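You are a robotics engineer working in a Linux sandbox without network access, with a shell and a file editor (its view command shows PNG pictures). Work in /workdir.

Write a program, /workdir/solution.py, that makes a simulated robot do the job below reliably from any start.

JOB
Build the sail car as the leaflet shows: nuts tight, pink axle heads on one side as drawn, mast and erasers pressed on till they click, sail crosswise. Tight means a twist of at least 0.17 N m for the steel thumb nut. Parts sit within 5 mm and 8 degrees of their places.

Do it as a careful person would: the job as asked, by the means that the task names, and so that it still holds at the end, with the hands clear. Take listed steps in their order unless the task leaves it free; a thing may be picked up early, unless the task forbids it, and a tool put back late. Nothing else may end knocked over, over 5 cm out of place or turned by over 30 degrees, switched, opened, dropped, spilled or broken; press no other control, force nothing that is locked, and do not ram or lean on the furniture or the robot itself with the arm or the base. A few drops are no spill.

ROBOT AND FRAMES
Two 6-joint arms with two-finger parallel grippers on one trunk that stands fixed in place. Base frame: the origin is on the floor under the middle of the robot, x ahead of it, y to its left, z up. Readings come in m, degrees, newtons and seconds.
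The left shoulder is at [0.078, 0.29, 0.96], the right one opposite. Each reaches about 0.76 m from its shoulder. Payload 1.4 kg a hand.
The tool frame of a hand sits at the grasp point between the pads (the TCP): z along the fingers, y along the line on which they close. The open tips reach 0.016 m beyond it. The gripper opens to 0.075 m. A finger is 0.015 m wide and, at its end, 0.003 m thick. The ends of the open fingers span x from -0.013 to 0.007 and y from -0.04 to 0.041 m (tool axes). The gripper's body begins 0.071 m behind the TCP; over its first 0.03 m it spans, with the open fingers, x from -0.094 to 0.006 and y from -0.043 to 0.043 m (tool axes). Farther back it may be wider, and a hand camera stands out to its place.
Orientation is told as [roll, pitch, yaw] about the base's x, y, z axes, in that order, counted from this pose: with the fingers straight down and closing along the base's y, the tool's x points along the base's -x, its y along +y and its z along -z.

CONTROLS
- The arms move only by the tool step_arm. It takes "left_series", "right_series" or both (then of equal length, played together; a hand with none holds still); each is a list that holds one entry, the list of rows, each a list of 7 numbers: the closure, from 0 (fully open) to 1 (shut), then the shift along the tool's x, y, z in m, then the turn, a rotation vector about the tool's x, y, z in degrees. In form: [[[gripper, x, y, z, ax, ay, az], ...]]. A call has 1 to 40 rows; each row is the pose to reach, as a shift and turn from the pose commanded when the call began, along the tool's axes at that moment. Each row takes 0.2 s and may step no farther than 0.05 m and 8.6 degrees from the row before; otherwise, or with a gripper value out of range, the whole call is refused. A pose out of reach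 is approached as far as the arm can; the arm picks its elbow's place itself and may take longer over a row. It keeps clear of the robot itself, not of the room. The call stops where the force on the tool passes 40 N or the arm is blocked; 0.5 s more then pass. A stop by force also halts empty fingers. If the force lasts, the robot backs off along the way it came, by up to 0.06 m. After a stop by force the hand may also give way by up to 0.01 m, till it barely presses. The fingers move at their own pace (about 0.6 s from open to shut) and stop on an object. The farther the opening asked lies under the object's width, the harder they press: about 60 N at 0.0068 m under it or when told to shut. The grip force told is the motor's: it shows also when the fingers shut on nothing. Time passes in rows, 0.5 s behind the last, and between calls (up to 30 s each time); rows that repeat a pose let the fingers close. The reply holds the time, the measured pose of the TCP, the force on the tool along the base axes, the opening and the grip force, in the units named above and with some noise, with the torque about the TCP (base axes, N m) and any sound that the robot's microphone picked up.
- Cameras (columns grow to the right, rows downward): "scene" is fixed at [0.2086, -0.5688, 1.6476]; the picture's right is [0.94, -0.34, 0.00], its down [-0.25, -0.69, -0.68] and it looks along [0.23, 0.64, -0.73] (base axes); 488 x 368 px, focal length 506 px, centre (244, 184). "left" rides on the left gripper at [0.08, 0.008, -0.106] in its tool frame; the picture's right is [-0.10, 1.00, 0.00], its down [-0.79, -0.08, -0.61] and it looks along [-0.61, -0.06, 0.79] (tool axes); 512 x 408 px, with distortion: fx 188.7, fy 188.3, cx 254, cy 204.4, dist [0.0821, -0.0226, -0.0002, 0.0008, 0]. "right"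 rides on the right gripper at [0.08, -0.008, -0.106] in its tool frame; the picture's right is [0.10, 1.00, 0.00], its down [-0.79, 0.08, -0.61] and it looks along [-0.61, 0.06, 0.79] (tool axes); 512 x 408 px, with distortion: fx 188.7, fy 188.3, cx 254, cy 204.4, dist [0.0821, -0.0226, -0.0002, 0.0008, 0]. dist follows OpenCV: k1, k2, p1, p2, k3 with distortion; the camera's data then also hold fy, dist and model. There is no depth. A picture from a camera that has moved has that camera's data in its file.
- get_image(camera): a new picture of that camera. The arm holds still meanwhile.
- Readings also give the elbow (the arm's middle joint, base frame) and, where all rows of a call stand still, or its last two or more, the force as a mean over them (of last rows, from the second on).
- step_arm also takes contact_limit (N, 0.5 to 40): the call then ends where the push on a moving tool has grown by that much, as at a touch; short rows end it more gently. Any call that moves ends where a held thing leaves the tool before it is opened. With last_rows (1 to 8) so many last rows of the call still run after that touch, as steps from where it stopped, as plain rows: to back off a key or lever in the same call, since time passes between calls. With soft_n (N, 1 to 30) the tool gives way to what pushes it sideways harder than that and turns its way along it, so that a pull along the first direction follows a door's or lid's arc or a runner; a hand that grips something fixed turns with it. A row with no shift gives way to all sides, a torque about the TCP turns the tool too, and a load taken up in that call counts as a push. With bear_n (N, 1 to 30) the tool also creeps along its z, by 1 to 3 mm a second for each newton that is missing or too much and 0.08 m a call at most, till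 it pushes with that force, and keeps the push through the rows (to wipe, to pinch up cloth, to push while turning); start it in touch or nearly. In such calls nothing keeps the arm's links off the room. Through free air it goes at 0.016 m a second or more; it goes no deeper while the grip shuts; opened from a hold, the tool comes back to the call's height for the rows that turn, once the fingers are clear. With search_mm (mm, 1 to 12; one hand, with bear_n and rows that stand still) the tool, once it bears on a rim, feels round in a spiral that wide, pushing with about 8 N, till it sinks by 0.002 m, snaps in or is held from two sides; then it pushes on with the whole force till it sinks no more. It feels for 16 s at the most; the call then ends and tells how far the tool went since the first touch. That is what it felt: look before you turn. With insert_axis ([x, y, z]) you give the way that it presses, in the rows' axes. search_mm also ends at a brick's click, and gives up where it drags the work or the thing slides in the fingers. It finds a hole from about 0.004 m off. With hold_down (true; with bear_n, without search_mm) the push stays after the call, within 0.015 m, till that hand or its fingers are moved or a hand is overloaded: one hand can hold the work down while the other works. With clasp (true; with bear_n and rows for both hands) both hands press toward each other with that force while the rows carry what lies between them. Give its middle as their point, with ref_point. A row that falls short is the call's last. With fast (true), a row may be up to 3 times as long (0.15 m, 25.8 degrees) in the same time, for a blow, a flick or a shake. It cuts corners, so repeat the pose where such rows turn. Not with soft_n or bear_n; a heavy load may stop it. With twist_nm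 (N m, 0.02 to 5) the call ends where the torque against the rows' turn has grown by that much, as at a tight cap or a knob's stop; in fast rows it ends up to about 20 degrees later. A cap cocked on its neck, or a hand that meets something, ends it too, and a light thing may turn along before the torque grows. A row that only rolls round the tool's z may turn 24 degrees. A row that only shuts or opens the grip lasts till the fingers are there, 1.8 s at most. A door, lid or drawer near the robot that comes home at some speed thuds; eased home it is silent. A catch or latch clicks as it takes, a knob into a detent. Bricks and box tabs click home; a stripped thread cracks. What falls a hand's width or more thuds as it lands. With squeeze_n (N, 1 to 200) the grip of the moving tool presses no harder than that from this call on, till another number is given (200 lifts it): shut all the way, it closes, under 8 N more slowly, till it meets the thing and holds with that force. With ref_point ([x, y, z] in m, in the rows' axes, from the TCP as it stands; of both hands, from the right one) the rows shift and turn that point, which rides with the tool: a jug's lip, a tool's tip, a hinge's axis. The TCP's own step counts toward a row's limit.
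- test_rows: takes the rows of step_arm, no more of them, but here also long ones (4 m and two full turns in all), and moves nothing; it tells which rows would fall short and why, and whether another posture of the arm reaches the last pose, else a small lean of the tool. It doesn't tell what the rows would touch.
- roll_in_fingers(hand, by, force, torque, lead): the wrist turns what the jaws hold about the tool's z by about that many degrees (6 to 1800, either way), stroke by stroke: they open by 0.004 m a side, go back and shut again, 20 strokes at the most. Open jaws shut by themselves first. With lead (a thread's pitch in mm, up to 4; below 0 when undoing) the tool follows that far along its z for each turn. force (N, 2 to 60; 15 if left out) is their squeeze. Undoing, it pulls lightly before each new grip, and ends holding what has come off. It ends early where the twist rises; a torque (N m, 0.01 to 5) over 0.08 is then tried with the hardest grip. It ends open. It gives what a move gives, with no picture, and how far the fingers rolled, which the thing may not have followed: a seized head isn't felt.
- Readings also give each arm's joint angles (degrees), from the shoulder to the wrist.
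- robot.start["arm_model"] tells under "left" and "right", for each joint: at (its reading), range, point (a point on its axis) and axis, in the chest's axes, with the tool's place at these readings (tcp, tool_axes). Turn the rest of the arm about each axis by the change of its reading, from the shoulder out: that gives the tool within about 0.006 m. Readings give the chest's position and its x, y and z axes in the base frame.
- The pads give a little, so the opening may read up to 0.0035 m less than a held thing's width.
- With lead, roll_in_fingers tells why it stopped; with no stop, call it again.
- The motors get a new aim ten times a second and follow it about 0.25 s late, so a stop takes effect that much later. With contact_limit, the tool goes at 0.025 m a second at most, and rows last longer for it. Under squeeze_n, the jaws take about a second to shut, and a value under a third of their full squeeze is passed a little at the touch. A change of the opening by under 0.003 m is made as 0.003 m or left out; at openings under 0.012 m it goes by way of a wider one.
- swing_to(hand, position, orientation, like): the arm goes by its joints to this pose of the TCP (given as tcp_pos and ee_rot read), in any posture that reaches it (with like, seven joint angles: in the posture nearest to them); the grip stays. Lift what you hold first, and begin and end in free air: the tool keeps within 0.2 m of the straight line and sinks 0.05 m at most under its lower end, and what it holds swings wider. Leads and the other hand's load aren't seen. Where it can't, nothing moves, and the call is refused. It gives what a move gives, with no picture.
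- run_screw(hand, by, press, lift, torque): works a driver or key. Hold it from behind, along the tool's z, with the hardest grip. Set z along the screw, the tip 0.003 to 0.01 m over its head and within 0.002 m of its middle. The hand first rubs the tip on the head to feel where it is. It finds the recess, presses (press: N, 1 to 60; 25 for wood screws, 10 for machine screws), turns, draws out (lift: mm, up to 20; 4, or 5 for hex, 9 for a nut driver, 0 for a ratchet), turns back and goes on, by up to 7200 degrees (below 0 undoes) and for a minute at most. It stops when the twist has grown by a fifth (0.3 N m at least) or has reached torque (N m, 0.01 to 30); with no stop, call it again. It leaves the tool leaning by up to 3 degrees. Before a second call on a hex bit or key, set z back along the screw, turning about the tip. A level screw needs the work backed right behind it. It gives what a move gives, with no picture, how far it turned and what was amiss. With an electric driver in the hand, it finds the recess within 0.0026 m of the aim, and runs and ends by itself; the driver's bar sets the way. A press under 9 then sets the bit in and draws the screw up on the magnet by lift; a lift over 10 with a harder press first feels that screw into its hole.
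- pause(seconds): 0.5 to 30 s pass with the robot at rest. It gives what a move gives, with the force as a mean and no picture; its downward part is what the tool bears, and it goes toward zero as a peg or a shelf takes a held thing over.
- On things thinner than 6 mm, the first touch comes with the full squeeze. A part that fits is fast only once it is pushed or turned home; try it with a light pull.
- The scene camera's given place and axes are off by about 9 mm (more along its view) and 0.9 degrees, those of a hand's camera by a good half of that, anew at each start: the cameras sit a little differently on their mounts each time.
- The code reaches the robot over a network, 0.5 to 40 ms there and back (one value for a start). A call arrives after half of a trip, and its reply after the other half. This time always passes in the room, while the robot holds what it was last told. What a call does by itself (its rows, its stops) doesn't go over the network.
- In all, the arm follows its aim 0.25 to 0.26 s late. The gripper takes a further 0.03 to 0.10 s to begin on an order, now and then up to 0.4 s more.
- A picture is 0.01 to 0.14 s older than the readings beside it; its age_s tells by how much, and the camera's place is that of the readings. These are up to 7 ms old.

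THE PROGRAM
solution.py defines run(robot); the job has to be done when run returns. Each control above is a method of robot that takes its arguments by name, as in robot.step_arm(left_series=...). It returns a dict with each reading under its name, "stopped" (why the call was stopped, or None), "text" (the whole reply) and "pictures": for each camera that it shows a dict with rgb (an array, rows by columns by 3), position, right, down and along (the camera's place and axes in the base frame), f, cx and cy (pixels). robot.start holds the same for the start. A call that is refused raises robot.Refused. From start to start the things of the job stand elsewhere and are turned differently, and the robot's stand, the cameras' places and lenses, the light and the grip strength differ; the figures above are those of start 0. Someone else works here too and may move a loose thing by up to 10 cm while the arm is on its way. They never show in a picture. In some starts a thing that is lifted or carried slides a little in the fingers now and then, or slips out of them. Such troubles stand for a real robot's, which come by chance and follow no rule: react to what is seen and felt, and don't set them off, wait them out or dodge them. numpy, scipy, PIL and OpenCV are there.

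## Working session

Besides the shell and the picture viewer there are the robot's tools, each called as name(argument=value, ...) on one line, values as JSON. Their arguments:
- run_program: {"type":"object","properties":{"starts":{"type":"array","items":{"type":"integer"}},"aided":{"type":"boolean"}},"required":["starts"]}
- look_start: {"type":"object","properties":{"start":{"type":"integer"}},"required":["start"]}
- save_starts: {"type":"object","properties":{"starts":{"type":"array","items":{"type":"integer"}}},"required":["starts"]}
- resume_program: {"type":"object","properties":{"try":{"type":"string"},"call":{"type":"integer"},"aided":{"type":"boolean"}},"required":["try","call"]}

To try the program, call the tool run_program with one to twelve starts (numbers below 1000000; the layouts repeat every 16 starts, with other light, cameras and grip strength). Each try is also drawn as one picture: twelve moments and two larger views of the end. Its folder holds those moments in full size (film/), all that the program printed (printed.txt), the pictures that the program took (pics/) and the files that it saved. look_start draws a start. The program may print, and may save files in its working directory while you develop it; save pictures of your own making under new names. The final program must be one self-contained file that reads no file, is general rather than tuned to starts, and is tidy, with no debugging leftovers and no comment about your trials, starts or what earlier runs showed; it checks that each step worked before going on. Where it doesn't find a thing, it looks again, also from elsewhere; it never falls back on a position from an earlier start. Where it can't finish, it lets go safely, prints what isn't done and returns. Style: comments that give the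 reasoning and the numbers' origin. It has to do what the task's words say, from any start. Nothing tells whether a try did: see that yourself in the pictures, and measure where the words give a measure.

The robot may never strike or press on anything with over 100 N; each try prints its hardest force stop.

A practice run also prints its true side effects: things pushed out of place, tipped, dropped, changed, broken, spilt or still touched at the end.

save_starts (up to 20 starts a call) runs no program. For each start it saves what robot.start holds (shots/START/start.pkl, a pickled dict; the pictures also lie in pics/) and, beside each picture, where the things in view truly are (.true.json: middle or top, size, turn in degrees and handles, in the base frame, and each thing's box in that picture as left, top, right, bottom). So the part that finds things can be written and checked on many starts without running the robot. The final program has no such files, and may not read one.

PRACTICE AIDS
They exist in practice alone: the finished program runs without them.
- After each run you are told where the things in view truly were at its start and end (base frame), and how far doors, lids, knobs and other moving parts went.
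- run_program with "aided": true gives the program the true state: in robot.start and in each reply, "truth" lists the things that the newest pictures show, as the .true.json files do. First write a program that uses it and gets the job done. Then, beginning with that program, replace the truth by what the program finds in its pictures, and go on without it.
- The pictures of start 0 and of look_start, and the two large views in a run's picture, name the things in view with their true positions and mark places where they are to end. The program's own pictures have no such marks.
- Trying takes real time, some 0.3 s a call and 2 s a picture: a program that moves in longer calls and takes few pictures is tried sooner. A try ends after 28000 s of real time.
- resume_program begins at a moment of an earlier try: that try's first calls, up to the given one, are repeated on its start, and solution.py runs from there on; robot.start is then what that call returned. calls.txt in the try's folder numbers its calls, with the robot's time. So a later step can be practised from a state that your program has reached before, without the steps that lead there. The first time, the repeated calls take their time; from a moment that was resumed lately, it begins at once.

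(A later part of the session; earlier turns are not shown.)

```bash
cd /workdir; cat src/h_handle.py
```

```text
# ---------------------------------------------------------------------------------------------
# Choosing grasps, picking parts up, and bringing them to their places.
# ---------------------------------------------------------------------------------------------

PLAY = 4.0          # the least gap between an opened finger and the part, in mm
# The corners of the fingertips; then those of the fingers' heels, the body, the motor and the camera.
TIP_CORNERS = np.array([(x, y, TIP) for x in (7.2, -5.2) for y in (-1, 1)])
BULK = np.array([(x, y, -64) for x in (-96, 7) for y in (-47, 47)] + [(-55, 0, -44), (-80, 0, -150), (-44, 36, -150),
                (-44, -36, -150), (-80, 0, -240), (-5, 0, -240), (66, 25, -95), (66, -25, -95), (95, 25, -115),
                (95, -25, -115), (112, 0, -142)])


def backed_off(T, length):
    """Tool poses drawn back from a grasp: halfway between upward and back along the fingers, between the pads."""
    up = unit(Z - T[..., :3, 1] * T[..., 2:3, 1])
    T = T.copy()
    T[..., :3, 3] += length * unit(up - T[..., :3, 2])
    return T


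def crowding(fingers, bulk):
    """The cost of these gaps: the fingertips are placed to about 1 mm, the rest of the hand to about 5."""
    cost = (np.maximum(3.5 - fingers, 0) / 1.5) ** 2 + (np.maximum(20 - bulk, 0) / 7) ** 2
    return np.where((fingers > 0.8) & (bulk > 7), cost, np.inf)


class Stay:
    """
    All the ways for an arm to hold a part through some poses; at the last it presses along `way` and opens.
    extra: a cost on top. reserved: things that stand for the room that the other arm is going to need.
    skew: the pads close so many degrees askew, from farther out, and turn the part square to them.
    flip: of the part's flips, the one that is taken for upright.
    """

    def __init__(self, arm, part, poses, way=None, extra=0.0, reserved=(), skew=0, flip=0):
        self.arm, self.part, self.task, self.skew = arm, part, (poses, way, extra, reserved), skew
        self.likes = part.flips[flip] @ part.likes
        self.places = np.array([turned(T, skew * Z, apply(T, part.middle)) for T in poses])[:, None] @ self.likes
        self.openings = part.widths + 2 * PLAY + abs(skew) / 3
        tools = self.places[:, :, None] @ part.grasps
        self.tools = np.concatenate([tools, backed_off(tools[-1:], 35)])
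        unease, self.q = arm.unease(self.tools)
        tips = np.einsum('...ij,...pj->...pi', tools[-1, ..., :3, :3], TIP_CORNERS * np.c_[
            np.ones(len(part.widths)), self.openings / 2 + 2.4, np.ones(len(part.widths))][:, None])
        tips, bulk = tips + tools[-1, ..., None, :3, 3], BULK @ tools[-1, ..., :3, :3].swapaxes(-1, -2) + tools[-1, ..., None, :3, 3]
        self.ease = unease.max(0) + extra
        if way is not None:
            # The wrist is the softest: the part is best pressed along a line that passes near it. A click takes
            # about 18 N, which an arm that gives more than 8 mm a newton can hardly bring up.
            wrists = tools[-1, ..., :3, :] @ [-ASIDE, 0, -HAND, 1]
            self.ease += (np.linalg.norm(np.cross(wrists - poses[-1][:3, 3], way), axis=-1) / 60) ** 2
            self.ease += (2 * np.maximum(arm.give(self.q[-2], way, poses[-1][:3, 3]) - 8, 0)) ** 2
        self.cost = self.ease + crowding(*[(p[..., 2] - ground(p)).min(-1) for p in (tips, bulk)])
        self.checked = np.zeros(self.cost.shape, bool)

    def check(self, like, g, things):
        """Replaces the cost of one way, which so far knows of the ground alone, by its true one."""
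        if not self.checked[like, g]:
            (poses, way, _, reserved), arm, bulk = self.task, self.arm, 20
            things = [*things, *reserved]
            # The fingers must also have room to close: a holder's rim or the part's neighbour may lie between them.
            arm.show(self.q[-2, like, g], self.tools[-2, like, g], self.part.widths[g])
            fingers = clearance(arm.fingers, things, 3.5)
            for T, q in list(zip(self.tools[:, like, g], self.q[:, like, g]))[::-1]:
                if crowding(fingers, bulk) < np.inf:
                    arm.show(q, T, self.openings[g])
                    fingers = clearance(arm.fingers, things, fingers)
                    bulk = clearance([arm.palm] + arm.links, things, bulk)
            cost = max(self.cost[like, g], self.ease[like, g] + crowding(fingers, bulk))
            if way is not None and reserved and cost < np.inf:
                # To press, the arm is aimed well beyond its place, and that aim too has to keep off the other arm.
                q, at = self.q[-2, like, g], apply(inv(self.tools[-2, like, g]), poses[-1][:3, 3])
                arm.show(q + arm.strain(q, 20 * way, at))
                cost += ((APART - clearance(arm.body, reserved, APART)) / 5) ** 2
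            # Poses close to a crowded one are likely to be crowded too, and are put back in the queue.
            close = np.abs(self.tools[-1, ..., :3, :] - self.tools[-1, like, g, :3]) @ [1, 1, 1, 0.02]
            self.cost[(close.sum(-1) < 1.0) & ~self.checked] += 0.25 * min(cost - self.cost[like, g], 2)
            self.cost[like, g], self.checked[like, g] = cost, True


def outlook(stays):
    """The least that each grasp can cost the left and the right arm in any of the stays; half its own cost included."""
    never = [np.full(len(stays[0].part.costs), np.inf)]
    return np.array([np.min(never + [stay.cost.min(0) + stay.part.costs / 2 for stay in stays if stay.arm.side == side], 0)
                     for side in (1, -1)])


def in_lanes(points):
    """Whether points lie where the fingers work on the wheels, the axles and the hub erasers."""
    x, y = np.abs(points[..., 0]), points[..., 1]
    return (np.abs(x - AXLE_X) < 32) & (y > -150) & (y < 250)


class Plan:
    """An arm, a grasp, and the part's poses (of those that look the same) where it is taken and put."""

    def __init__(self, source, goal, s, d, g, cost):
        self.arm, self.part, self.cost = source.arm, source.part, cost
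        self.like, self.places = source.likes[s], goal.places[:, d]
        self.grasp, self.width, self.skew = self.part.grasps[g], self.part.widths[g], source.skew

    def tool(self):
        """The tool's pose for taking the part where it is now."""
        return turned(self.part.T @ self.grasp, self.skew * Z, self.part.centre)


class Handling(Seeing):

    def suits(self, arm, part, g):
        """Whether the part keeps clear of the hand that holds it, but for the pads."""
        if (arm.side, g) not in part.roomy:
            arm.show(PARKED, part.T @ part.grasps[g], part.widths[g] + 2)
            part.roomy[arm.side, g] = clearance([part], arm.fingers, 1) > 0 and clearance([part], [arm.palm], 6) >= 6
        return part.roomy[arm.side, g]

    def stays(self, part, poses, way=None, extra=0.0):
        return [Stay(arm, part, poses, way, extra) for arm in self.arms]

    def lying(self, part, T, reserved=()):
        """The stays of a part that lies in this pose. Only the mast's eraser is light, short and loose enough to be taken askew."""
        skews = (0, -26, 26) if part is self.cap and T is part.T else (0,)
        return [Stay(arm, part, [shifted(T, part.way_out * Z), T], None, abs(skew) / 5, reserved, skew, flip)
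                for arm in self.arms for skew in skews for flip in range(len(part.flips) if T[2, 2] < 0.7 else 1)]

    def match(self, sources, goals, patience=120):
        """The best plan from one of the sources to one of the goals, or None. Without sources, each goal is its own."""
        part, best, count = goals[0].part, None, 0
        pairs = [(a, b) for b in goals for a in sources or [b] if a.arm is b.arm]
        own = [part.costs.astype(float) for _ in pairs]
        while count < patience:
            totals = np.array([a.cost.min(0) + b.cost.min(0) + c for (a, b), c in zip(pairs, own)])
            n, g = np.unravel_index(totals.argmin(), totals.shape)
            if totals[n, g] + 0.3 + count / 50 >= (best.cost if best else np.inf):
                break
            (a, b), arm = pairs[n], pairs[n][0].arm
            if not self.suits(arm, part, g):
                own[n][g] = np.inf
                continue
            s, d, other = a.cost[:, g].argmin(), b.cost[:, g].argmin(), self.other(arm)
            things = self.standing([part]) + (other.show() if other.load else other.show(PARKED))
            b.check(d, g, things)
            if b.cost[d, g] < np.inf:
                a.check(s, g, things)
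            cost, count = a.cost[s, g] + b.cost[d, g] + own[n][g], count + 1
            if cost < (best.cost if best else np.inf):
                best = Plan(a, b, s, d, g, cost)
        for arm in self.arms:
            arm.show()
        return best

    def as_held(self, arm, tasks):
        """The best plan for one of the stays' tasks with the load as it lies in the hand, or None."""
        held = copy.copy(arm.load)
        held.grasps, held.widths, held.costs = inv(arm.hold)[None], np.array([arm.width]), np.zeros(1)
        held.roomy = {(arm.side, 0): True}
        return tasks and self.match(None, [Stay(arm, held, *task) for task in tasks])

    def free_places(self, part):
        """Poses in which the part could lie on the board, away from the other things and from the car's lanes."""
        points = np.vstack([apply(thing.T, thing.wire) for thing in self.standing([part, self.shelf])])
        obstacles = cKDTree(points[points[:, 2] > 1, :2])
        grid = np.array([(x, y, 0.0) for x in range(-130, 131, 10) for y in range(-330, 331, 10)])
        for rest in part.rests + part.leans:
            for yaw in [0] if part.round and abs(rest[2, 2]) > 0.99 else range(0, 360, 30):
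                T = pose(R=spin(2, yaw)) @ rest
                T = shifted(T, -apply(T, part.middle) * [1, 1, 0])
                outline = (grid[:, None] + apply(T, part.wire[::1 + len(part.wire) // 30]))[..., :2]
                room = obstacles.query(outline, distance_upper_bound=35)[0].min(1)
                cost = (np.maximum(32 - room, 0) / 10) ** 2 + np.linalg.norm(grid - part.centre, axis=1) / 200
                cost += 4 * in_lanes(outline).any(1)
                cost[(room < 10) | (np.abs(outline) > (145, 345)).any((1, 2))] = np.inf
                for _ in range(3):
                    if cost.min() < np.inf:
                        yield cost.min(), shifted(T, grid[cost.argmin()])
                        cost[np.linalg.norm(grid - grid[cost.argmin()], axis=1) < 120] = np.inf

    def detour(self, part, goals, worth=np.inf, later=()):
        """
        A plan that lays the part down where it can be taken better for its goal, also with the `later` things
        there. None if no such plan costs less than `worth`.
        """
        sources, (costs, places) = self.lying(part, part.T), zip(*self.free_places(part))
        if not self.match(None, sources, 400):
            return None
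        rests = np.array([outlook(self.lying(part, T)) for T in places])
        direct = (rests + outlook(goals)).min((1, 2))
        # A place that doesn't lead to the goal may still lead to another one that does.
        onward = np.array([20 + min((costs + direct + (rests + rest).min((1, 2))).min(), 80 + 20 * self.random.random())
                           for rest in rests])
        least = costs + (rests + outlook(sources)).min((1, 2)) + np.minimum(direct, onward)
        best = worth, None
        for i in np.argsort(least)[:25]:
            if least[i] + 1 < best[0]:
                rest = self.lying(part, places[i], later)
                first = self.match(sources, rest, 40)
                second = first and self.match(rest, goals, 40)
                if first:
                    best = min(best, (costs[i] + first.cost + (second.cost if second else onward[i] + 10), first),
                               key=lambda way: way[0])
        return best[1]

    def opening_at(self, arm, T, width, part):
        """The opening, up to 9 mm a side more than the part needs, that is least likely to touch it or its neighbours."""
        q, risks = arm.flaws.joints(T), []
        openings = np.minimum(width + 2 * np.linspace(PLAY, 9, 5), FULL_GAP)
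        for opening in openings:
            arm.show(q, T, opening)
            gaps = [(opening - width) / 2] * 2 + [clearance(arm.fingers, [thing], 9) for thing in self.standing([part])]
            risks.append(np.exp(-np.array(gaps) / 1.5).sum())
        arm.show()
        return float(openings[np.argmin(risks)])

    def take(self, plan):
        """Goes to the part, looks at it once more from close by, and grips it."""
        arm, part = plan.arm, plan.part
        part.T = part.T @ plan.like
        self.park(self.other(arm))
        arm.opening = opening = self.opening_at(arm, plan.tool(), plan.width + abs(plan.skew) / 3, part)
        self.travel(arm, backed_off(plan.tool(), 35))
        if not self.scan([arm], part, part.doubt, 9 * part.doubt if part.fitted else part.doubt + ASTRAY)[part] and not part.fast:
            part.lose()
            self.hunt_all(self.views[arm])
            raise Trouble('the %s is no longer where it was' % part.name)
        T = plan.tool()
        self.glide(arm, backed_off(T, 14))
        self.home_in(arm, backed_off(T, 14), TIP * Z, 1.5)
        part.stored = False
        for back in (0, 1.5, 3):
            if back:
                # The pads have met something wider, such as the part's holder; so they try again a little higher.
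                self.grip(arm, opening)
            self.glide(arm, backed_off(T, back + 0.5), 9)
            self.home_in(arm, backed_off(T, back), TIP * Z, 1.0, tries=4)
            with contextlib.suppress(Slip):     # as they slip off the holder onto the part
                self.grip(arm, 0, part.squeeze)
            if arm.gap - plan.width < part.excess:
                break
        if not -5 < arm.gap - plan.width < part.excess:
            self.let_go(arm, plan.width, part)
            part.merit = part.fitted
            raise Trouble('the %s is not between the pads' % part.name)
        part.squash(arm.gap / plan.width)
        # The pads centre the part and square it up; the other errors stay in the hold.
        arm.load, arm.hold, arm.width = part, inv(plan.grasp @ nudge(offset(T, arm.T) * [1, 0, 1, 0, 1, 0])), plan.width

    def carry(self, plan):
        """Takes the part to the first of the plan's places."""
        self.take(plan)
        plan.part.fitted = False
        self.glide(plan.arm, shifted(plan.arm.T, plan.part.way_out * Z), 12, free=False)
        self.travel(plan.arm, self.tool_for(plan.arm, plan.places[0]))

    def bring(self, part, goals, mates):
        """
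        Carries a part to one of the goals, and looks at it and its mates there. Where no good grasp serves, or
        it has slid too far in the fingers, it is first laid down otherwise.
        """
        for arm in self.arms:
            if arm.load not in (None, part):
                self.put_down(arm)
        for _ in range(6):
            arm = self.holder(part)
            if arm:
                plan = self.as_held(arm, [goal.task for goal in goals if goal.arm is arm])
                if not plan:
                    self.put_down(arm)
                    continue
                self.travel(arm, self.tool_for(arm, plan.places[0]))
            else:
                self.seek(part)
                plan = self.match(self.lying(part, part.T), goals)
                ideal = min((goal.cost.min(0) + part.costs).min() for goal in goals)
                # Each further grasp may fail, so a detour has to gain much.
                detour = (not plan or plan.cost > ideal + 12) and self.detour(part, goals, plan.cost - 8 if plan else np.inf)
                if detour:
                    self.go_round(detour)
                    continue
                if not plan:
                    break
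                self.carry(plan)
            self.check_hold(plan.arm, mates, witness=part is self.sail)
            slide = offset(plan.grasp, inv(plan.arm.hold))
            if np.linalg.norm(slide[:3]) < 3.5 and np.linalg.norm(slide[3:]) < 6:
                return plan
        if not self.holder(part):
            part.lose()     # it may not lie as it seemed to
        raise NoWay('no way to take the %s to its place' % part.name)

    def go_round(self, plan):
        """Lays the part down at the plan's place."""
        self.carry(plan)
        self.check_hold(plan.arm)
        self.lay(plan.arm, plan.places[-1])

    def put_down(self, arm):
        """Lays the load down as it is held. If the fingers stand out below it, it is let go that much higher."""
        part = arm.load
        places = list(self.free_places(part))
        for short in (0, 3, 7, 15):
            plan = self.as_held(arm, [([shifted(T, (part.way_out + short) * Z), shifted(T, short * Z)], None, cost)
                                      for cost, T in places])
            if plan:
                self.travel(arm, self.tool_for(arm, plan.places[0]))
                return self.lay(arm, shifted(plan.places[-1], -short * Z), short)
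        raise NoWay('no place to put the %s down' % part.name)

    def lay(self, arm, place, short=0):
        """Sets the load on the board, or so many mm short of it, and looks how it has come to lie."""
        part = arm.load
        self.glide(arm, self.tool_for(arm, shifted(place, (short + 4) * Z)), 9)
        self.glide(arm, self.tool_for(arm, shifted(place, (short - 1.5) * Z)), 5, free=False)
        self.let_go(arm)
        part.T, part.doubt = place, LEVEL
        if not self.look([arm], {part: TILTED + spread(2, 2, 0, 0, 0, 0)})[part]:
            part.lose()

    def check_hold(self, arm, mates=None, witness=False):
        """
        Looks how the part lies in the hand, and where the things are that it is to meet (thing: covariance).
        The hand's own camera hardly sees a slide along its view, sees the sail edge on, and the fingers may
        shade the part; so where there is doubt the other hand looks too, from the side.
        """
        part, other = arm.load, self.other(arm)
        if arm.gap < arm.width - 6:
            raise Trouble('the %s has slipped out of the fingers' % part.name)
        before = arm.hold
        seen = self.scan([arm], part, SNUG, SLIPPED, mates)[part]
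        slide = np.linalg.norm(offset(inv(before), inv(arm.hold))[:3])
        if witness or not seen or slide > 2.5:
            for distance in () if other.load else (220, 260, 300):
                with contextlib.suppress(NoWay):
                    self.watch(other, [part.centre], distance, [part.centre - (arm.T @ arm.mount)[:3, 3]], 22, arm.width / 2 + 9)
                    break
            self.scan(self.arms, part, 4 * SNUG + slide ** 2 * spread(1, 0, 1, 0, 0, 0), SLIPPED, mates)
            self.park(other)

    def tool_for(self, arm, place):
        return place @ inv(arm.hold)

    def relax(self, arm):
        """Takes the strain out of the soft joints, so that the hand stays where it is when it lets go."""
        if np.abs(arm.q + arm.droop - arm.aim).max() > 0.7:
            self.send({arm: arm.paced([arm.aim, arm.q + arm.droop], 15)})

    def let_go(self, arm, width=None, part=None):
        part, width = part or arm.load, width or arm.width
        self.relax(arm)
        arm.load, arm.engaged = None, False
        part.squash(1)
        self.grip(arm, self.opening_at(arm, arm.T, width, part))
        self.glide(arm, backed_off(arm.T, 35), 12)

    def recover(self, afresh):
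        """After a trouble, gets both hands into free air. A load stays in the hand, unless it is to be taken afresh."""
        for arm in self.arms:
            part = arm.load
            if part and (arm.engaged or arm.gap < arm.width - 6):
                slipped = arm.gap < arm.width - 6
                self.let_go(arm)
                part.doubt = TILTED
                if slipped or not self.scan([arm], part, TILTED, ASTRAY)[part]:
                    part.lose()
            elif part:
                self.relax(arm)
                self.scan([arm], part, SNUG, SLIPPED)
            elif self.room(arm, arm.q, 6, alone=True) < 6:
                self.relax(arm)
                if arm.opening < arm.gap:
                    self.grip(arm, min(arm.gap + 2 * PLAY, FULL_GAP))
                self.glide(arm, backed_off(arm.T, 35), 12)
        for arm in self.arms:
            self.park(arm)
        for arm in self.arms:
            if arm.load and afresh:
                self.put_down(arm)
                self.park(arm)
```

```bash
cd /workdir; cat src/i_build.py | sed -n 1,330p
```

```text
# ---------------------------------------------------------------------------------------------
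# Putting parts together.
# ---------------------------------------------------------------------------------------------

def hinged(thing, point, shift, tilt):
    """The covariance of a thing that may be shifted a little and tilted about a point."""
    lever = np.eye(6)
    lever[:3, 3:] = np.radians(np.cross(np.eye(3), thing.centre - point)).T
    return lever @ spread(shift, shift, shift, tilt, tilt, tilt) @ lever.T


def sits(part, place):
    """Whether the part is well within the job's 5 mm and 8 degrees of its place."""
    place = part.nearest(place)
    return bool(np.linalg.norm(apply(place, part.middle) - part.centre) < 3.5 and angle(place[:3, 2], part.axis) < 6)


LEAN = 10.0     # degrees
# How far off a part may be that has been put in its place, and an axle in its groove.
PLACED, GROOVED = spread(1.3, 1.3, 1.3, 1.8, 1.8, 1.8), spread(0.4, 2.5, 0.3, 0.2, 1, 0.3)


class Fitting(Handling):

    def short_of(self, arm, place, way):
        return (place[:3, 3] - arm.load.p) @ way

    def asides(self, arm, way, size):
        """Shifts across the way to try one after the other: none, then to and fro along the pads, then across them."""
        u = unit(np.cross(way, arm.T[:3, 1]))
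        return [size * (a * u + b * np.cross(way, u)) for a, b in ((0, 0), (1, 0), (-1, 0), (0, 1), (0, -1), (2, 0), (-2, 0))]

    def enter(self, arm, place, way, rim, lead, tolerance):
        """
        Starts the load into or onto its mate. `rim` mm before its place it could be stopped by the mate's rim;
        its point `lead` comes first. It is tried lightly, and again a little aside, till it passes the rim.
        """
        for attempt, aside in enumerate([0 * Z] + self.asides(arm, way, 1.5 * tolerance)):
            if arm.engaged:
                return
            hover = shifted(place, aside - (rim + 2.5) * way)
            if attempt:
                self.glide(arm, self.tool_for(arm, shifted(hover, -2 * way)), 9, free=False)
                self.check_hold(arm, witness=attempt == 1)
            self.glide(arm, self.tool_for(arm, shifted(hover, -0.5 * way)), 9)
            self.home_in(arm, self.tool_for(arm, hover), apply(arm.hold, lead), tolerance, way, 4)
            self.glide(arm, self.tool_for(arm, shifted(hover, 9 * way)), 5, free=False)
            arm.engaged = self.short_of(arm, place, way) < rim - 2.5
        if not arm.engaged:
            self.glide(arm, self.tool_for(arm, shifted(place, -(rim + 10) * way)), 9, free=False)
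            raise Trouble('the %s does not go in' % arm.load.name)

    def feed(self, arm, place, way, stride, most):
        """
        Slides the load toward its place, and returns the mm left. A stride that is held up bends the soft arm
        aside; so strides are short, and a load that sticks is pushed straight on, with `most` N at the most.
        """
        left, force = self.short_of(arm, place, way), 0
        while left > 1.5 and force <= most:
            before, step = left, min(left + 2.5, 5 if force else stride)
            self.glide(arm, self.tool_for(arm, shifted(place, (step - left) * way)), 8, False, force * way)
            left = self.short_of(arm, place, way)
            force = force + 2 if before - left < step / 3 else max(force - 2 * (before - left > step), 0)
        return left

    def slide_home(self, arm, place, way, rim, stride, most, enough=2.0):
        """Feeds the load; where it catches, it is drawn back, though not off its mate, and tried a little aside."""
        for attempt, aside in enumerate(self.asides(arm, way, 1.5)):
            left = self.feed(arm, shifted(place, aside), way, stride, most)
            if left < enough:
                return
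            self.glide(arm, self.tool_for(arm, shifted(place, -min(left + 6 + 6 * attempt, rim - 4) * way)), 8, free=False)
        raise Trouble('the %s sticks on its way' % arm.load.name)

    def lean(self, pushes):
        """Plays rows of (place, force) for each arm: its load is taken to that place and pushes with that force."""
        series = {}
        for arm, rows in pushes.items():
            postures = [arm.flaws.joints(self.tool_for(arm, place)) for place, _ in rows]
            series[arm] = [q + arm.droop + arm.strain(q, force, arm.hold[:3, 3]) for q, (_, force) in zip(postures, rows)]
        self.send(series)

    def strongest(self, arm, way):
        """
        The hardest push that the robot allows. The soft arm has to be aimed up to 9 mm a newton beyond what it
        presses; but an aim may lie neither 0.2 m from the tool nor close to the other arm.
        """
        other, at = self.other(arm), arm.hold[:3, 3]
        for force in np.arange(min(190 / arm.give(arm.q, way, arm.load.p), 32), 10, -1):
            arm.show(arm.q + arm.strain(arm.q, force * way, at))
            if clearance(arm.body, other.body, APART) >= APART:
                break
        arm.show()
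        return force

    def press(self, arm, place, way, peaks, backing=None):
        """
        Presses with one force after the other, till it clicks. backing: the place of the other hand's load, which
        pushes back 2 N harder. A call that ends 0.1 m short of its aim counts as blocked, so each press eases off.
        """
        pushers = {arm: (place, way, 0)}
        if backing is not None:
            pushers[self.other(arm)] = backing, -way, 2
        most = min(self.strongest(each, d) - more for each, (_, d, more) in pushers.items())
        for peak in np.minimum(peaks, most):
            if arm.load.fast:
                return
            shares = np.r_[np.linspace(0, 1, int(peak / 2.5))[1:], np.ones(5), np.linspace(1, 0.05, int(peak / 2.5))]
            now = {each: shifted(T, -self.short_of(each, T, d) * d) for each, (T, d, _) in pushers.items()}
            self.lean({each: [(now[each], share * (peak + more) * d) for share in shares] for each, (_, d, more) in pushers.items()})

    def hook_in(self, part, seat, rim, foot, peg, way=None):
        """
        The mast in its hole and a nut on its stud have 0.5 mm of play, less than the arm can aim. But with the
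        part leaning, the peg's edge dips into the hole from 3 mm off, and is centred as it is slid against the
        hole's side. Then the part is set upright. foot: its lowest point. peg: 1 if it is the peg, -1 if the hole.
        """
        def at(toward, shift, up, lean):
            T = shifted(part.nearest(seat()) if self.holder(part) else seat(), shift + (rim + up) * Z)
            return turned(T, lean * np.cross(Z, toward), apply(T, foot))

        goals, mates = [], {self.chassis: CRADLED}
        for arm, side in itertools.product(self.arms, (1, -1)):
            toward = side * unit((seat()[:3, 3] - apply(arm.flaws.base, ROOT * [1, arm.side, 1])) * [1, 1, 0])
            goals.append(Stay(arm, part, [at(toward, 0, 8, LEAN), seat()], way))
        plan = self.bring(part, goals, mates)
        arm, toward = plan.arm, unit(plan.places[0][:3, 2] * [1, 1, 0])
        slide = peg * toward
        for attempt, (ahead, across) in enumerate(((0, 0), (0, 0), (2.5, 0), (-2.5, 0), (0, 2), (0, -2))):
            aside = ahead * slide + across * np.cross(Z, toward)
            start = aside - 3 * slide
            self.glide(arm, self.tool_for(arm, at(toward, start, 5, LEAN)), 9, free=not attempt)
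            if attempt:
                self.check_hold(arm, mates, witness=attempt == 1)
            self.home_in(arm, self.tool_for(arm, at(toward, start, 3.5, LEAN)), apply(arm.hold, foot), 0.8, toward, 4)
            rows = [(at(toward, start, up, LEAN), 0 * Z) for up in (2, 0.5)] + [(at(toward, start, 0, LEAN), -2 * Z)] * 2
            rows += [(at(toward, start + far * slide, -1, LEAN), 0.2 * far * slide - 2.5 * Z) for far in (1, 2, 3, 4, 5, 5.5, 5.5)]
            rows += [(at(toward, aside, -2, share * LEAN), share * slide - 3 * Z) for share in (0.8, 0.6, 0.4, 0.2, 0, 0)]
            self.lean({arm: rows})
            # A part that has missed its mate stays too high, or else has slid on beside it.
            short = self.short_of(arm, seat(), -Z)
            arm.engaged = short < rim - 3.5 and np.linalg.norm((part.p - seat()[:3, 3])[:2]) < 5
            if arm.engaged:
                return arm
            self.glide(arm, shifted(arm.T, max(rim + 6 - short, 3) * Z), 9, free=False)
        raise Trouble('the %s does not find its way in' % part.name)

    def confirm(self, arm, part, place, mates=None, doubt=PLACED):
        """Looks whether a part that has been let go sits in its place."""
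        part.T, part.doubt = place, doubt
        seen = self.scan([arm], part, doubt, 9 * doubt, mates)[part]
        part.fitted = part.fast or bool(seen) and sits(part, place)
        if not seen:
            part.lose()
        if not part.fitted:
            raise Trouble('the %s has not stayed in its place' % part.name)


# ---------------------------------------------------------------------------------------------
# Screwing a nut down. The thread rises 1 mm a turn, and the nut has six turns to go.
# ---------------------------------------------------------------------------------------------

NUT_SEAT = DECK_TOP + NUT_HEIGHT / 2        # the height of a seated nut's middle
NUT_OPEN, NUT_LIGHT = 36.0, 21.8            # openings: 6 mm clear on each side, and a squeeze of about 15 N
TIGHT, TIGHT_ENOUGH = 0.33, 0.25            # N m: the 0.17 asked for, with room for the joints' friction
LOOSE = 0.12                                # N m: friction alone shows as less than this


class Screwing(Fitting):

    def around(self, nut, pitch, yaws):
        """Tool poses with the nut's head in the middle of the pads and the fingertips clear of the deck."""
        R = spin(1, -pitch) @ DOWN
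        T = pose(2 * Z - R @ [-1.5, 0, TIP - 7.5], R)
        T[2, 3] += max(0, DECK_TOP + 1.7 - nut.p[2] - apply(T, TIP_CORNERS * [1, 0, 1])[:, 2].min())
        return np.array([pose(nut.p, spin(2, yaw)) @ T for yaw in yaws])

    def best_stroke(self, nut):
        """The arm, the tool's pitch and the yaws (10 degrees apart, clockwise) of the longest easy stroke."""
        strokes, yaws = [], np.arange(720, 0, -10)
        for arm, pitch in itertools.product(self.arms, range(0, 41, 5)):
            cost, q = arm.unease(self.around(nut, pitch, yaws))
            first = 0
            for i in range(1, len(yaws)):
                if cost[i] > 4 or cost[i - 1] > 4 or np.abs(q[i] - q[i - 1]).max() > 16:
                    first = i
                strokes.append((10 * (i - first) - 2 * pitch - 5 * cost[first:i + 1].mean(), arm, pitch, slice(first, i + 1)))
        checked = {}
        for _, arm, pitch, span in sorted(strokes, key=lambda stroke: -stroke[0]):
            if len(yaws[span]) < 6:
                break
            things = self.standing([nut, self.deck]) + self.other(arm).show(PARKED)
            for yaw, T in zip(yaws[span] % 360, self.around(nut, pitch, yaws[span])):
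                if (arm, pitch, yaw) not in checked:
                    arm.show(arm.flaws.joints(T), T, NUT_OPEN)
                    checked[arm, pitch, yaw] = (clearance(arm.fingers, things, 3) >= 3
                                                and clearance([arm.palm] + arm.links, things, 15) >= 15)
                if not checked[arm, pitch, yaw]:
                    break
            else:
                for each in self.arms:
                    each.show()
                return arm, pitch, yaws[span]
        raise NoWay('no hand can turn the nut')

    def sweep(self, arm, opening, poses, **options):
        """Gives the fingers two rows to get to the opening, and swings the tool through the poses."""
        arm.opening = opening
        corners = [arm.aim] + [arm.flaws.joints(T) + arm.droop for T in poses]
        self.send({arm: [arm.aim] * 2 + arm.paced(corners, 45, 22)}, fast=True, **options)

    def twist(self, arm, nut):
        """The clockwise twist on the nut, from how far the joints trail; each is in doubt by its friction."""
        J = jacobian(arm.flaws.bent(arm.q), arm.side, apply(inv(arm.T), nut.p)).T * np.r_[[0.001 * np.degrees(1)] * 3, [1] * 3]
        lag = arm.aim - arm.droop - arm.q
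        lag[5] -= np.clip(lag[5], -FRICTION[5], FRICTION[5])
        doubt = np.radians([0.4, 0.4, 0.4, 0.3, 0.3, 0.1]) * STIFFNESS
        loads = spread(2, 2, 4, 0.1, 0.1, 1)        # what forces and torques the pads can pass on
        return -(loads @ J.T @ np.linalg.solve(J @ loads @ J.T + spread(*doubt), np.radians(lag) * STIFFNESS))[5]

    def tighten(self, arm, nut, pitch, yaw):
        """
        Turns on in small steps with the hardest grip, and returns the greatest twist. The pads slip on the steel
        till they bear on its corners, which are 30 degrees apart.
        """
        poses, step = self.around(nut, pitch, yaw - np.arange(0, 46, 2.5)), 0
        self.sweep(arm, NUT_OPEN, poses[:1])
        self.home_in(arm, poses[0], apply(inv(poses[0]), nut.p), 0.8, tries=4)
        self.grip(arm, 0, 200)
        lead, most = arm.aim - arm.flaws.joints(poses[0]), 0
        while step < (len(poses) - 2 if most > LOOSE else 6) and most < TIGHT:
            step += 2 if most < 0.2 else 1
            T = poses[step]
            try:
                self.send({arm: [arm.flaws.joints(T) + lead]})
            except Slip:
                break
            if abs(apply(inv(arm.T), nut.p)[0] - apply(inv(T), nut.p)[0]) > 3 or arm.gap < 21:
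                break       # the pads are rolling off
            most = max(most, self.twist(arm, nut))
        self.relax(arm)
        self.grip(arm, NUT_OPEN)
        return most

    def run_down(self, arm, nut, pitch, yaws):
        """
        Turns the nut with a light grip, four turns at the most, and tells whether it should be seated by now.
        The picture tells its height to half a turn. Too many turns do no harm: the grip just slips.
        """
        left, stroke = 360 * (nut.p[2] - NUT_SEAT + 1), yaws[0] - yaws[-1]
        for _ in range(int(np.ceil(np.clip(left, 250, 1300) / stroke))):
            self.sweep(arm, NUT_OPEN, self.around(nut, pitch, self.way_back(arm, nut, pitch, yaws, 0)), squeeze_n=200.0)
            try:
                self.sweep(arm, NUT_LIGHT, self.around(nut, pitch, yaws))
            except Slip:
                return True
            nut.T = pose(nut.p - Z * np.clip(stroke / 360, 0, nut.p[2] - NUT_SEAT))
        self.grip(arm, NUT_OPEN)
        return left < 1500

    def screw_down(self, nut):
        arm, pitch, yaws = self.best_stroke(nut)
        middle, twists = len(yaws) // 2 - 2, []
        self.park(self.other(arm))
        arm.opening, start = NUT_OPEN, self.around(nut, pitch, yaws[:1])[0]
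        self.travel(arm, backed_off(start, 25))
        for _ in range(10):
            if not self.look([arm], {nut: spread(0.4, 0.4, 1.5, 0.5, 0.5, 0.5)})[nut]:
                nut.lose()
                raise Trouble('the nut is not on its stud')
            nut.T = pose(nut.p)
            if (not twists or twists[-1] < LOOSE) and not self.run_down(arm, nut, pitch, yaws):
                continue
            self.sweep(arm, NUT_OPEN, self.around(nut, pitch, self.way_back(arm, nut, pitch, yaws, middle)))
            twists.append(self.tighten(arm, nut, pitch, yaws[middle]))
            if twists[-1] > TIGHT or sum(twist > TIGHT_ENOUGH for twist in twists) > 1:
                break
        else:
            raise Trouble('the nut does not come tight')
        self.glide(arm, backed_off(arm.T, 35), 12)
        self.confirm(arm, nut, self.chassis.T @ pose((np.sign(nut.p[0]) * STUD_X, 0, NUT_SEAT)))
        nut.fast = True

    def way_back(self, arm, nut, pitch, yaws, to):
        """The stroke's yaws from the hand's present one to number `to`."""
        now = np.argmin([np.linalg.norm(turn_of(T @ inv(arm.T))) for T in self.around(nut, pitch, yaws)])
        return yaws[np.linspace(now, to, abs(to - now) + 1).round().astype(int)]


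# ---------------------------------------------------------------------------------------------
# The leaflet's steps. The chassis (step 1) lies in its cradle.
# ---------------------------------------------------------------------------------------------

AXLE_HEIGHT = 26.2                                  # an axle lies in its groove, 11 mm high, under the deck
HEAD_END = 35 + 2 * HUB_HALF + HEAD_LENGTH          # chassis, left wheel and the axle's head lie against each other
SOCKET = 27.0                                       # so deep a pencil's point goes into an eraser
MAST_FOOT = 17.0
FIRM = 35.0                                         # N; the pads hold about as much lengthwise as they squeeze
SWUNG = spread(0.7, 0.7, 0.7, 0.7, 0.7, 6)           # the sail turns freely on its peg and on the mast
GOES = 6


class Building(Screwing):
    room_made = sail_squared = False

    def on_car(self, p, axis=Z):
        return self.chassis.T @ along(np.array(p, float), axis)

    def on_mast(self, height, yaw=0):
        """A pose on the mast, turned so far from the car's own heading."""
        return pose(self.mast.at(height), turn(swing(Z, self.mast.axis)) @ self.chassis.T[:3, :3] @ spin(2, yaw))

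    def room_for(self, arm, T):
        """The room that an arm will take up with its tool in this pose."""
        things = [copy.copy(thing) for thing in arm.show(arm.flaws.joints(T), T) if thing is not arm.load]
        arm.show()
        return things

    def room_to_hold(self, arm, part, place, way=None):
        """The room that an arm would best like to have for holding a part in this place."""
        plan = self.match(None, [Stay(arm, part, [place], way)])
        return self.room_for(arm, plan.places[0] @ plan.grasp) if plan else []

    def regrip(self, part, place, way, arms, reserved=()):
        """Takes a part where it sits on its mate, so as to move it to `place`. Returns the arm."""
        plan = self.match(None, [Stay(arm, part, [part.T, part.nearest(place)], way, 0, reserved) for arm in arms])
        if not plan:
            raise NoWay('no hand can take the %s where it sits' % part.name)
```

```bash
cd /workdir; cat src/i_build.py | sed -n 330,640p
```

```text
            raise NoWay('no hand can take the %s where it sits' % part.name)
        self.take(plan)
        plan.arm.engaged = True
        return plan.arm

    def begun(self, part, place, way, rim):
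        """Whether an earlier go has left the part on its mate, past the rim."""
        if self.holder(part):
            return False
        self.seek(part)
        rest = place[:3, 3] - part.p
        return np.linalg.norm(np.cross(rest, way)) < 6 and rest @ way < rim - 2.5 and angle(part.axis, part.nearest(place)[:3, 2]) < 20

    def approach(self, part, seat, way, rim, lead, mates, pressed=False, arms=None, reserved=()):
        """Brings the part `lead` mm before the rim of its seat(). Returns the arm, and the seat as the part is held."""
        arms = arms or self.arms
        if self.begun(part, seat(), way, rim):
            arm = self.regrip(part, seat(), way if pressed else None, arms, reserved)
        else:
            route = [shifted(seat(), -(rim + lead) * way), seat()]
            arm = self.bring(part, [Stay(arm, part, route, way if pressed else None, 0, reserved) for arm in arms], mates).arm
        return arm, part.nearest(seat())

    def snap(self, arm, place, way, backing=None):
        """
        Slides an eraser onto its pencil and presses it home; with the pencil in it, it can be gripped harder.
        It doesn't click while it is 7 degrees aslant, which it can be between the pads; so both slants are tried.
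        """
        self.enter(arm, place, way, SOCKET, 0 * Z, 1.2)
        self.slide_home(arm, place, way, SOCKET, 8, 2, 8)
        self.grip(arm, 0, FIRM)
        for slant, peaks in ((0, (15, 20, 25)), (6, (22,)), (-6, (22,)), (0, (30,))):
            self.press(arm, turned(place, slant * arm.T[:3, 1], apply(place, SOCKET / 2 * Z)), way, peaks, backing)
        if not arm.load.fast:
            # Left loose it would droop, so it is drawn off for another go. One that won't come off is home.
            self.glide(arm, self.tool_for(arm, shifted(place, -(SOCKET + 10) * way)), 7, free=False)
            arm.engaged = arm.load.fast = self.short_of(arm, place, way) < 10
            if not arm.engaged:
                raise Trouble('the %s does not click' % arm.load.name)

    def fit_deck(self):
        seat, rim = partial(self.on_car, (0, 0, DECK_TOP - 4)), STUD_TOP - CHASSIS_TOP
        arm, place = self.approach(self.deck, seat, -Z, rim, 6, {self.chassis: CRADLED})
        self.enter(arm, place, -Z, rim, 0 * Z, 0.8)
        self.slide_home(arm, place, -Z, rim, 16, 2, 5)      # if a fingertip lands first, it slides down the rest
        self.let_go(arm)
        self.confirm(arm, self.deck, place)

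    def fit_nut(self, number):
        seat = partial(self.on_car, ((-STUD_X, STUD_X)[number], 0, NUT_SEAT + 6))
        if not any(nut.fast or self.holder(nut) for nut in self.nuts):
            self.nuts.sort(key=lambda nut: np.linalg.norm(nut.p - seat()[:3, 3]))
        nut = self.nuts[number]
        if not self.begun(nut, seat(), -Z, 6):
            arm = self.hook_in(nut, seat, 6, -NUT_HEIGHT / 2 * Z, -1)
            self.let_go(arm)
            self.confirm(arm, nut, nut.nearest(seat()))
        self.screw_down(nut)

    def make_room(self):
        """The mast's eraser is laid elsewhere if it lies where the car grows, or where that will keep the hands from it."""
        cap, later = self.cap, [copy.copy(part) for part in (*self.wheels, self.mast, self.sail)]
        places = [along((x, y, WHEEL_RADIUS), Y) for x in (-AXLE_X, AXLE_X) for y in (-WHEEL_Y, WHEEL_Y)]
        for part, T in zip(later, places + [pose((MAST_X, 0, MAST_FOOT + z)) for z in (0, COLLAR_TOP)]):
            part.T = T
        top = self.on_car((MAST_X, 0, MAST_FOOT + MAST_LENGTH - SOCKET))
        goals = self.stays(cap, [shifted(top, (SOCKET + 10) * Z), top], -Z)
        if self.holder(cap):
            return self.put_down(self.holder(cap))
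        if in_lanes(apply(cap.T, cap.wire)).any() or not self.match(self.lying(cap, cap.T, later), self.lying(cap, cap.T)):
            plan = self.detour(cap, goals, later=later)
            if plan:
                self.go_round(plan)
        self.room_made = True

    def fit_wheel(self, wheel, x, side):
        """
        The hub passes the chassis by 1.7 mm and the tyre its frame by 2.4 mm. So the wheel comes down farther out
        till the hub is beside the chassis, 8.5 mm over its place, and goes inward there, just above the frame.
        """
        def at(out, up):
            place = along((x, side * (WHEEL_Y + out), WHEEL_RADIUS + up), Y)
            return wheel.nearest(place) if self.holder(wheel) else place

        wheel.fitted = not self.holder(wheel) and sits(wheel, at(0, 0))
        if wheel.fitted:
            return
        arm = self.bring(wheel, self.stays(wheel, [at(4, 22), at(0, 0)]), {}).arm
        self.glide(arm, self.tool_for(arm, at(4, 9)), 7, free=False)
        # On its frame the wheel stops 5.8 mm short. A stop nearly as high passes once there has been no lower one.
        for out, enough in ((-0.3, 2.5), (0, 2.5), (1.5, 3), (-2, 3.5), (3, 4.5), (-4, 4.5)):
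            if not out:
                # The hand's own camera sees the wheel edge on, and misses a slide.
                self.glide(arm, self.tool_for(arm, at(2, 16)), 7, free=False)
                self.check_hold(arm, witness=True)
            self.glide(arm, self.tool_for(arm, at(out, 9)), 5, free=False)
            self.home_in(arm, self.tool_for(arm, at(out, 9)), arm.hold[:3, 3], 1.2, Z, 2)
            if self.feed(arm, at(out, 0), -Z, 12, 0) < enough:
                self.let_go(arm)
                return self.confirm(arm, wheel, wheel.nearest(at(0, 0)))
        self.glide(arm, self.tool_for(arm, at(2, 25)), 9, free=False)
        raise Trouble('the wheel does not go down into its frame')

    def fit_axle(self, axle, x, near, far):
        """
        A wheel that the axle drags along is cocked by its frame and locks on it; so the right hand holds the far
        one, loosely enough for the axle's point to roll it into line. The last 5 mm, for which the fingers need
        another grasp, are left till the eraser goes on.
        """
        seat, rim = partial(self.on_car, (x, HEAD_END + 5, AXLE_HEIGHT), -Y), AXLE_LENGTH - HEAD_LENGTH - 3.5
        reserved = self.room_to_hold(self.right, far, far.T)
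        arm, place = self.approach(axle, seat, -Y, rim, 12, {self.chassis: CRADLED}, False, [self.left], reserved)
        self.regrip(far, far.T, None, [self.right], self.room_for(arm, self.tool_for(arm, place)))
        self.grip(self.right, self.right.gap + 3.2)
        if not arm.engaged:
            self.check_hold(arm, {near: spread(1, 1, 0.3, 1, 1, 1)}, witness=True)
        self.enter(arm, place, place[:3, 2], rim, AXLE_LENGTH * Z, 1.5)
        near.fast = far.fast = True
        self.slide_home(arm, place, place[:3, 2], rim, 15, 4, 3)
        place = shifted(place, -self.short_of(arm, place, -Y) * -Y)
        self.let_go(self.right)
        self.park(self.right)
        self.let_go(arm)
        for wheel in (near, far):
            wheel.T = wheel.nearest(along((x, np.sign(wheel.p[1]) * (WHEEL_Y - 0.5), WHEEL_RADIUS), Y))
        self.confirm(arm, axle, place, doubt=GROOVED)

    def fit_hub(self, hub, axle, x):
        """The left hand holds the axle's head, and first pushes it home, so that the right wheel leaves room."""
        seat = partial(self.on_car, (x, HEAD_END - AXLE_LENGTH + SOCKET, AXLE_HEIGHT), -Y)
        home = self.on_car((x, HEAD_END, AXLE_HEIGHT), -Y)
        reserved = self.room_to_hold(self.left, axle, axle.nearest(home), -Y)
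        arm, place = self.approach(hub, seat, Y, SOCKET, 14, {}, True, [self.right], reserved)
        self.regrip(axle, home, -Y, [self.left], self.room_for(arm, self.tool_for(arm, place)))
        self.feed(self.left, axle.nearest(home), -Y, 8, 4)
        self.lean({self.left: [(axle.T, -force * Y) for force in (2, 4, 6, 6, 6, 4, 2)]})
        self.snap(arm, place, Y, axle.T)
        axle.fast = hub.fast
        self.let_go(arm)
        self.let_go(self.left)
        self.confirm(self.left, axle, axle.nearest(home), doubt=GROOVED)
        self.confirm(arm, hub, place)

    def fit_mast(self):
        seat, rim = partial(self.on_car, (MAST_X, 0, MAST_FOOT)), CHASSIS_TOP - MAST_FOOT
        if self.begun(self.mast, seat(), -Z, rim):
            arm = self.regrip(self.mast, seat(), -Z, self.arms)
        else:
            arm = self.hook_in(self.mast, seat, rim, 0 * Z, 1, -Z)
        place = self.mast.nearest(seat())
        self.feed(arm, place, -Z, 8, 2)
        self.press(arm, place, -Z, (15, 20, 25, 30))
        if not self.mast.fast:
            raise Trouble('the mast does not click')
        self.let_go(arm)
        self.confirm(arm, self.mast, place)

    def fit_sail(self):
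        """High over the mast the arms reach only straight ahead, so the sail may have to go on askew."""
        sail, rim, self.sail_squared = self.sail, MAST_LENGTH - COLLAR_TOP, False
        if self.begun(sail, self.on_mast(COLLAR_TOP), -self.mast.axis, rim):
            arm = self.regrip(sail, self.on_mast(COLLAR_TOP, self.sail_askew()), None, self.arms)
            place = sail.nearest(self.on_mast(COLLAR_TOP, self.sail_askew()))
        else:
            goals = [goal for yaw in (0, -20, 20, -35, 35, -50, 50) for goal in self.stays(
                sail, [self.on_mast(MAST_LENGTH + 12, yaw), self.on_mast(COLLAR_TOP, yaw)], extra=abs(yaw) / 60)]
            if not self.holder(sail) and sail.axis[2] > 0.98:
                self.offer_sail(goals)
            plan = self.bring(sail, goals, {self.mast: hinged(self.mast, self.mast.p, 0.3, 0.5)})
            arm, place = plan.arm, self.on_mast(COLLAR_TOP, offset(self.on_mast(0), plan.places[0])[5])
        self.enter(arm, place, -self.mast.axis, rim, 0 * Z, 1.2)
        self.slide_home(arm, place, -self.mast.axis, rim, 16, 2)
        self.let_go(arm)
        self.confirm(arm, sail, place, doubt=PLACED + SWUNG)

    def offer_sail(self, goals):
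        """Turns the sail where it stands, if a hand can then take it much better."""
        best = np.inf, 0, None
        for yaw in (0, -30, 30, -50, 50):
            T, effort = self.sail.T @ pose(R=spin(2, yaw)), 4 * bool(yaw)
            plan = best[0] > effort and self.match(self.lying(self.sail, T), goals)
            if plan and plan.cost + effort < best[0] and (not yaw or self.at_card(T)):
                best = plan.cost + effort, yaw, T
        if best[1]:
            self.turn_sail(best[2])

    def at_card(self, T):
        """An arm, its tool's pose with the fingertips at the card of a sail in pose T, and the way they come; or None."""
        best = np.inf, None
        for arm, like, pitch in itertools.product(self.arms, self.sail.likes, range(40, 81, 10)):
            R, way = (T @ like)[:3, :3] @ spin(1, -pitch) @ DOWN, (T @ like)[:3, 0]
            tool = pose(apply(T, 50 * Z) - 0.3 * way - R @ TIP_CORNERS[-1], R)
            tools = np.array([tool, shifted(tool, -60 * way)])
            costs, postures = arm.unease(tools)
            if costs.max() < best[0]:
                things = self.standing([self.sail]) + self.other(arm).show(PARKED)
                gap = min(clearance(arm.show(q, each, 66), things, 25) for q, each in zip(postures, tools))
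                if gap > 10 and costs.max() + (25 - gap) / 5 < best[0]:
                    best = costs.max() + (25 - gap) / 5, (arm, tool, way)
        for arm in self.arms:
            arm.show()
        return best[1]

    def turn_sail(self, T):
        """
        Both fingertips come up to the card, one on each side of the tube, and so turn it square to the hand.
        Close together they catch it up to 60 degrees askew; then they spread, and go on till both just touch.
        """
        sail, found = self.sail, self.at_card(T)
        if not found:
            raise NoWay('no hand can turn the sail')
        arm, tool, way = found
        self.park(self.other(arm))
        arm.opening, sail.stored = 28, False
        self.travel(arm, shifted(tool, -60 * way))
        self.look([arm], {sail: SWUNG})
        drift = (sail.at(50) - apply(T, 50 * Z)) * [1, 1, 0]
        tool = shifted(tool, drift)
        self.glide(arm, shifted(tool, -12 * way), 7)
        self.grip(arm, 66)
        self.glide(arm, shifted(tool, -way), 4)
        self.home_in(arm, tool, TIP * Z, 0.8, Z, 3)
        self.glide(arm, shifted(tool, -60 * way), 9)
        sail.T = shifted(T, drift)
        if not self.scan([arm], sail, SWUNG, 9 * SWUNG)[sail]:
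            sail.lose()
            raise Trouble('the sail has not stayed in its place')

    def sail_askew(self):
        return (offset(self.on_mast(0), self.sail.T)[5] + 90) % 180 - 90

    def square_sail(self):
        yaw = self.sail_askew()
        rest = np.sign(yaw) * 35 * (abs(yaw) > 58)
        self.turn_sail(self.on_mast(COLLAR_TOP, rest))
        self.sail_squared = not rest

    def fit_cap(self):
        seat = partial(self.on_mast, MAST_LENGTH - SOCKET)
        arm, place = self.approach(self.cap, seat, -Z, SOCKET, 12, {self.mast: hinged(self.mast, self.mast.p, 0.3, 0.5)}, True)
        self.snap(arm, place, -self.mast.axis)
        self.let_go(arm)
        self.confirm(arm, self.cap, place, {self.sail: SWUNG})

    def steps(self):
        """Each step's name, whether it is done, and how to do it."""
        ends = list(enumerate(((-AXLE_X, 'rear'), (AXLE_X, 'front'))))
        yield 'finding the kit', all(arm.flaws.fixes for arm in self.arms), self.survey
        yield 'the deck', self.deck.fitted, self.fit_deck
        for i, (_, end) in ends:
            yield 'the %s nut' % end, self.nuts[i].fast, partial(self.fit_nut, i)
        yield 'making room', self.room_made, self.make_room
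        for wheel, ((side, name), (_, (x, end))) in zip(self.wheels, itertools.product(((1, 'left'), (-1, 'right')), ends[::-1])):
            yield 'the %s %s wheel' % (name, end), wheel.fitted, partial(self.fit_wheel, wheel, x, side)
        for i, (x, end) in ends:
            yield 'the %s axle' % end, self.axles[i].fitted, partial(self.fit_axle, self.axles[i], x, *self.wheels[1 - i::2])
        for i, (x, end) in ends:
            yield 'the %s hub eraser' % end, self.hubs[1 - i].fast, partial(self.fit_hub, self.hubs[1 - i], self.axles[i], x)
        yield 'the mast', self.mast.fast, self.fit_mast
        yield 'the sail', self.sail.fitted, self.fit_sail
        yield 'the sail crosswise', self.sail_squared and abs(self.sail_askew()) < 5, self.square_sail
        yield 'the mast eraser', self.cap.fast, self.fit_cap

    def undone(self):
        return [(name, step) for name, done, step in self.steps() if not done]

    def attempt(self, name, step, troubled, go):
        """One go at a step; after a step with trouble the hands are first got clear. Returns the name if there is new trouble."""
        try:
            if troubled:
                self.recover(go % 3 == 2 or troubled != name)
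            # A part whose place isn't known may be in the way.
            for part in self.parts:
                if step != self.survey and not any(arm.load for arm in self.arms):
                    self.seek(part)
            step()
        except MISHAPS as trouble:
            print('At %s: %s.' % (name, trouble))
            for arm in self.arms:
                arm.shunned += [arm.q] * bool(np.abs(arm.q - PARKED).max() > 5)
            return name
        for arm in self.arms:
            arm.shunned = []
        return None

    def build(self):
        """Always does the first step that isn't done, so a part that has come out of its place is put back."""
        goes, troubled = collections.Counter(), None
        while self.undone():
            name, step = self.undone()[0]
            goes[name] += 1
            if goes[name] > GOES:
                break
            troubled = self.attempt(name, step, troubled, goes[name] - 1)
        for _ in range(3):
            try:
                self.recover(True)
                break
            except MISHAPS as trouble:
                print('While clearing away: %s.' % trouble)
        print('Not done: %s.' % ', '.join(name for name, _ in self.undone()) if self.undone() else 'The sail car is built.')


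def run(robot):
    Building(robot).build()
```

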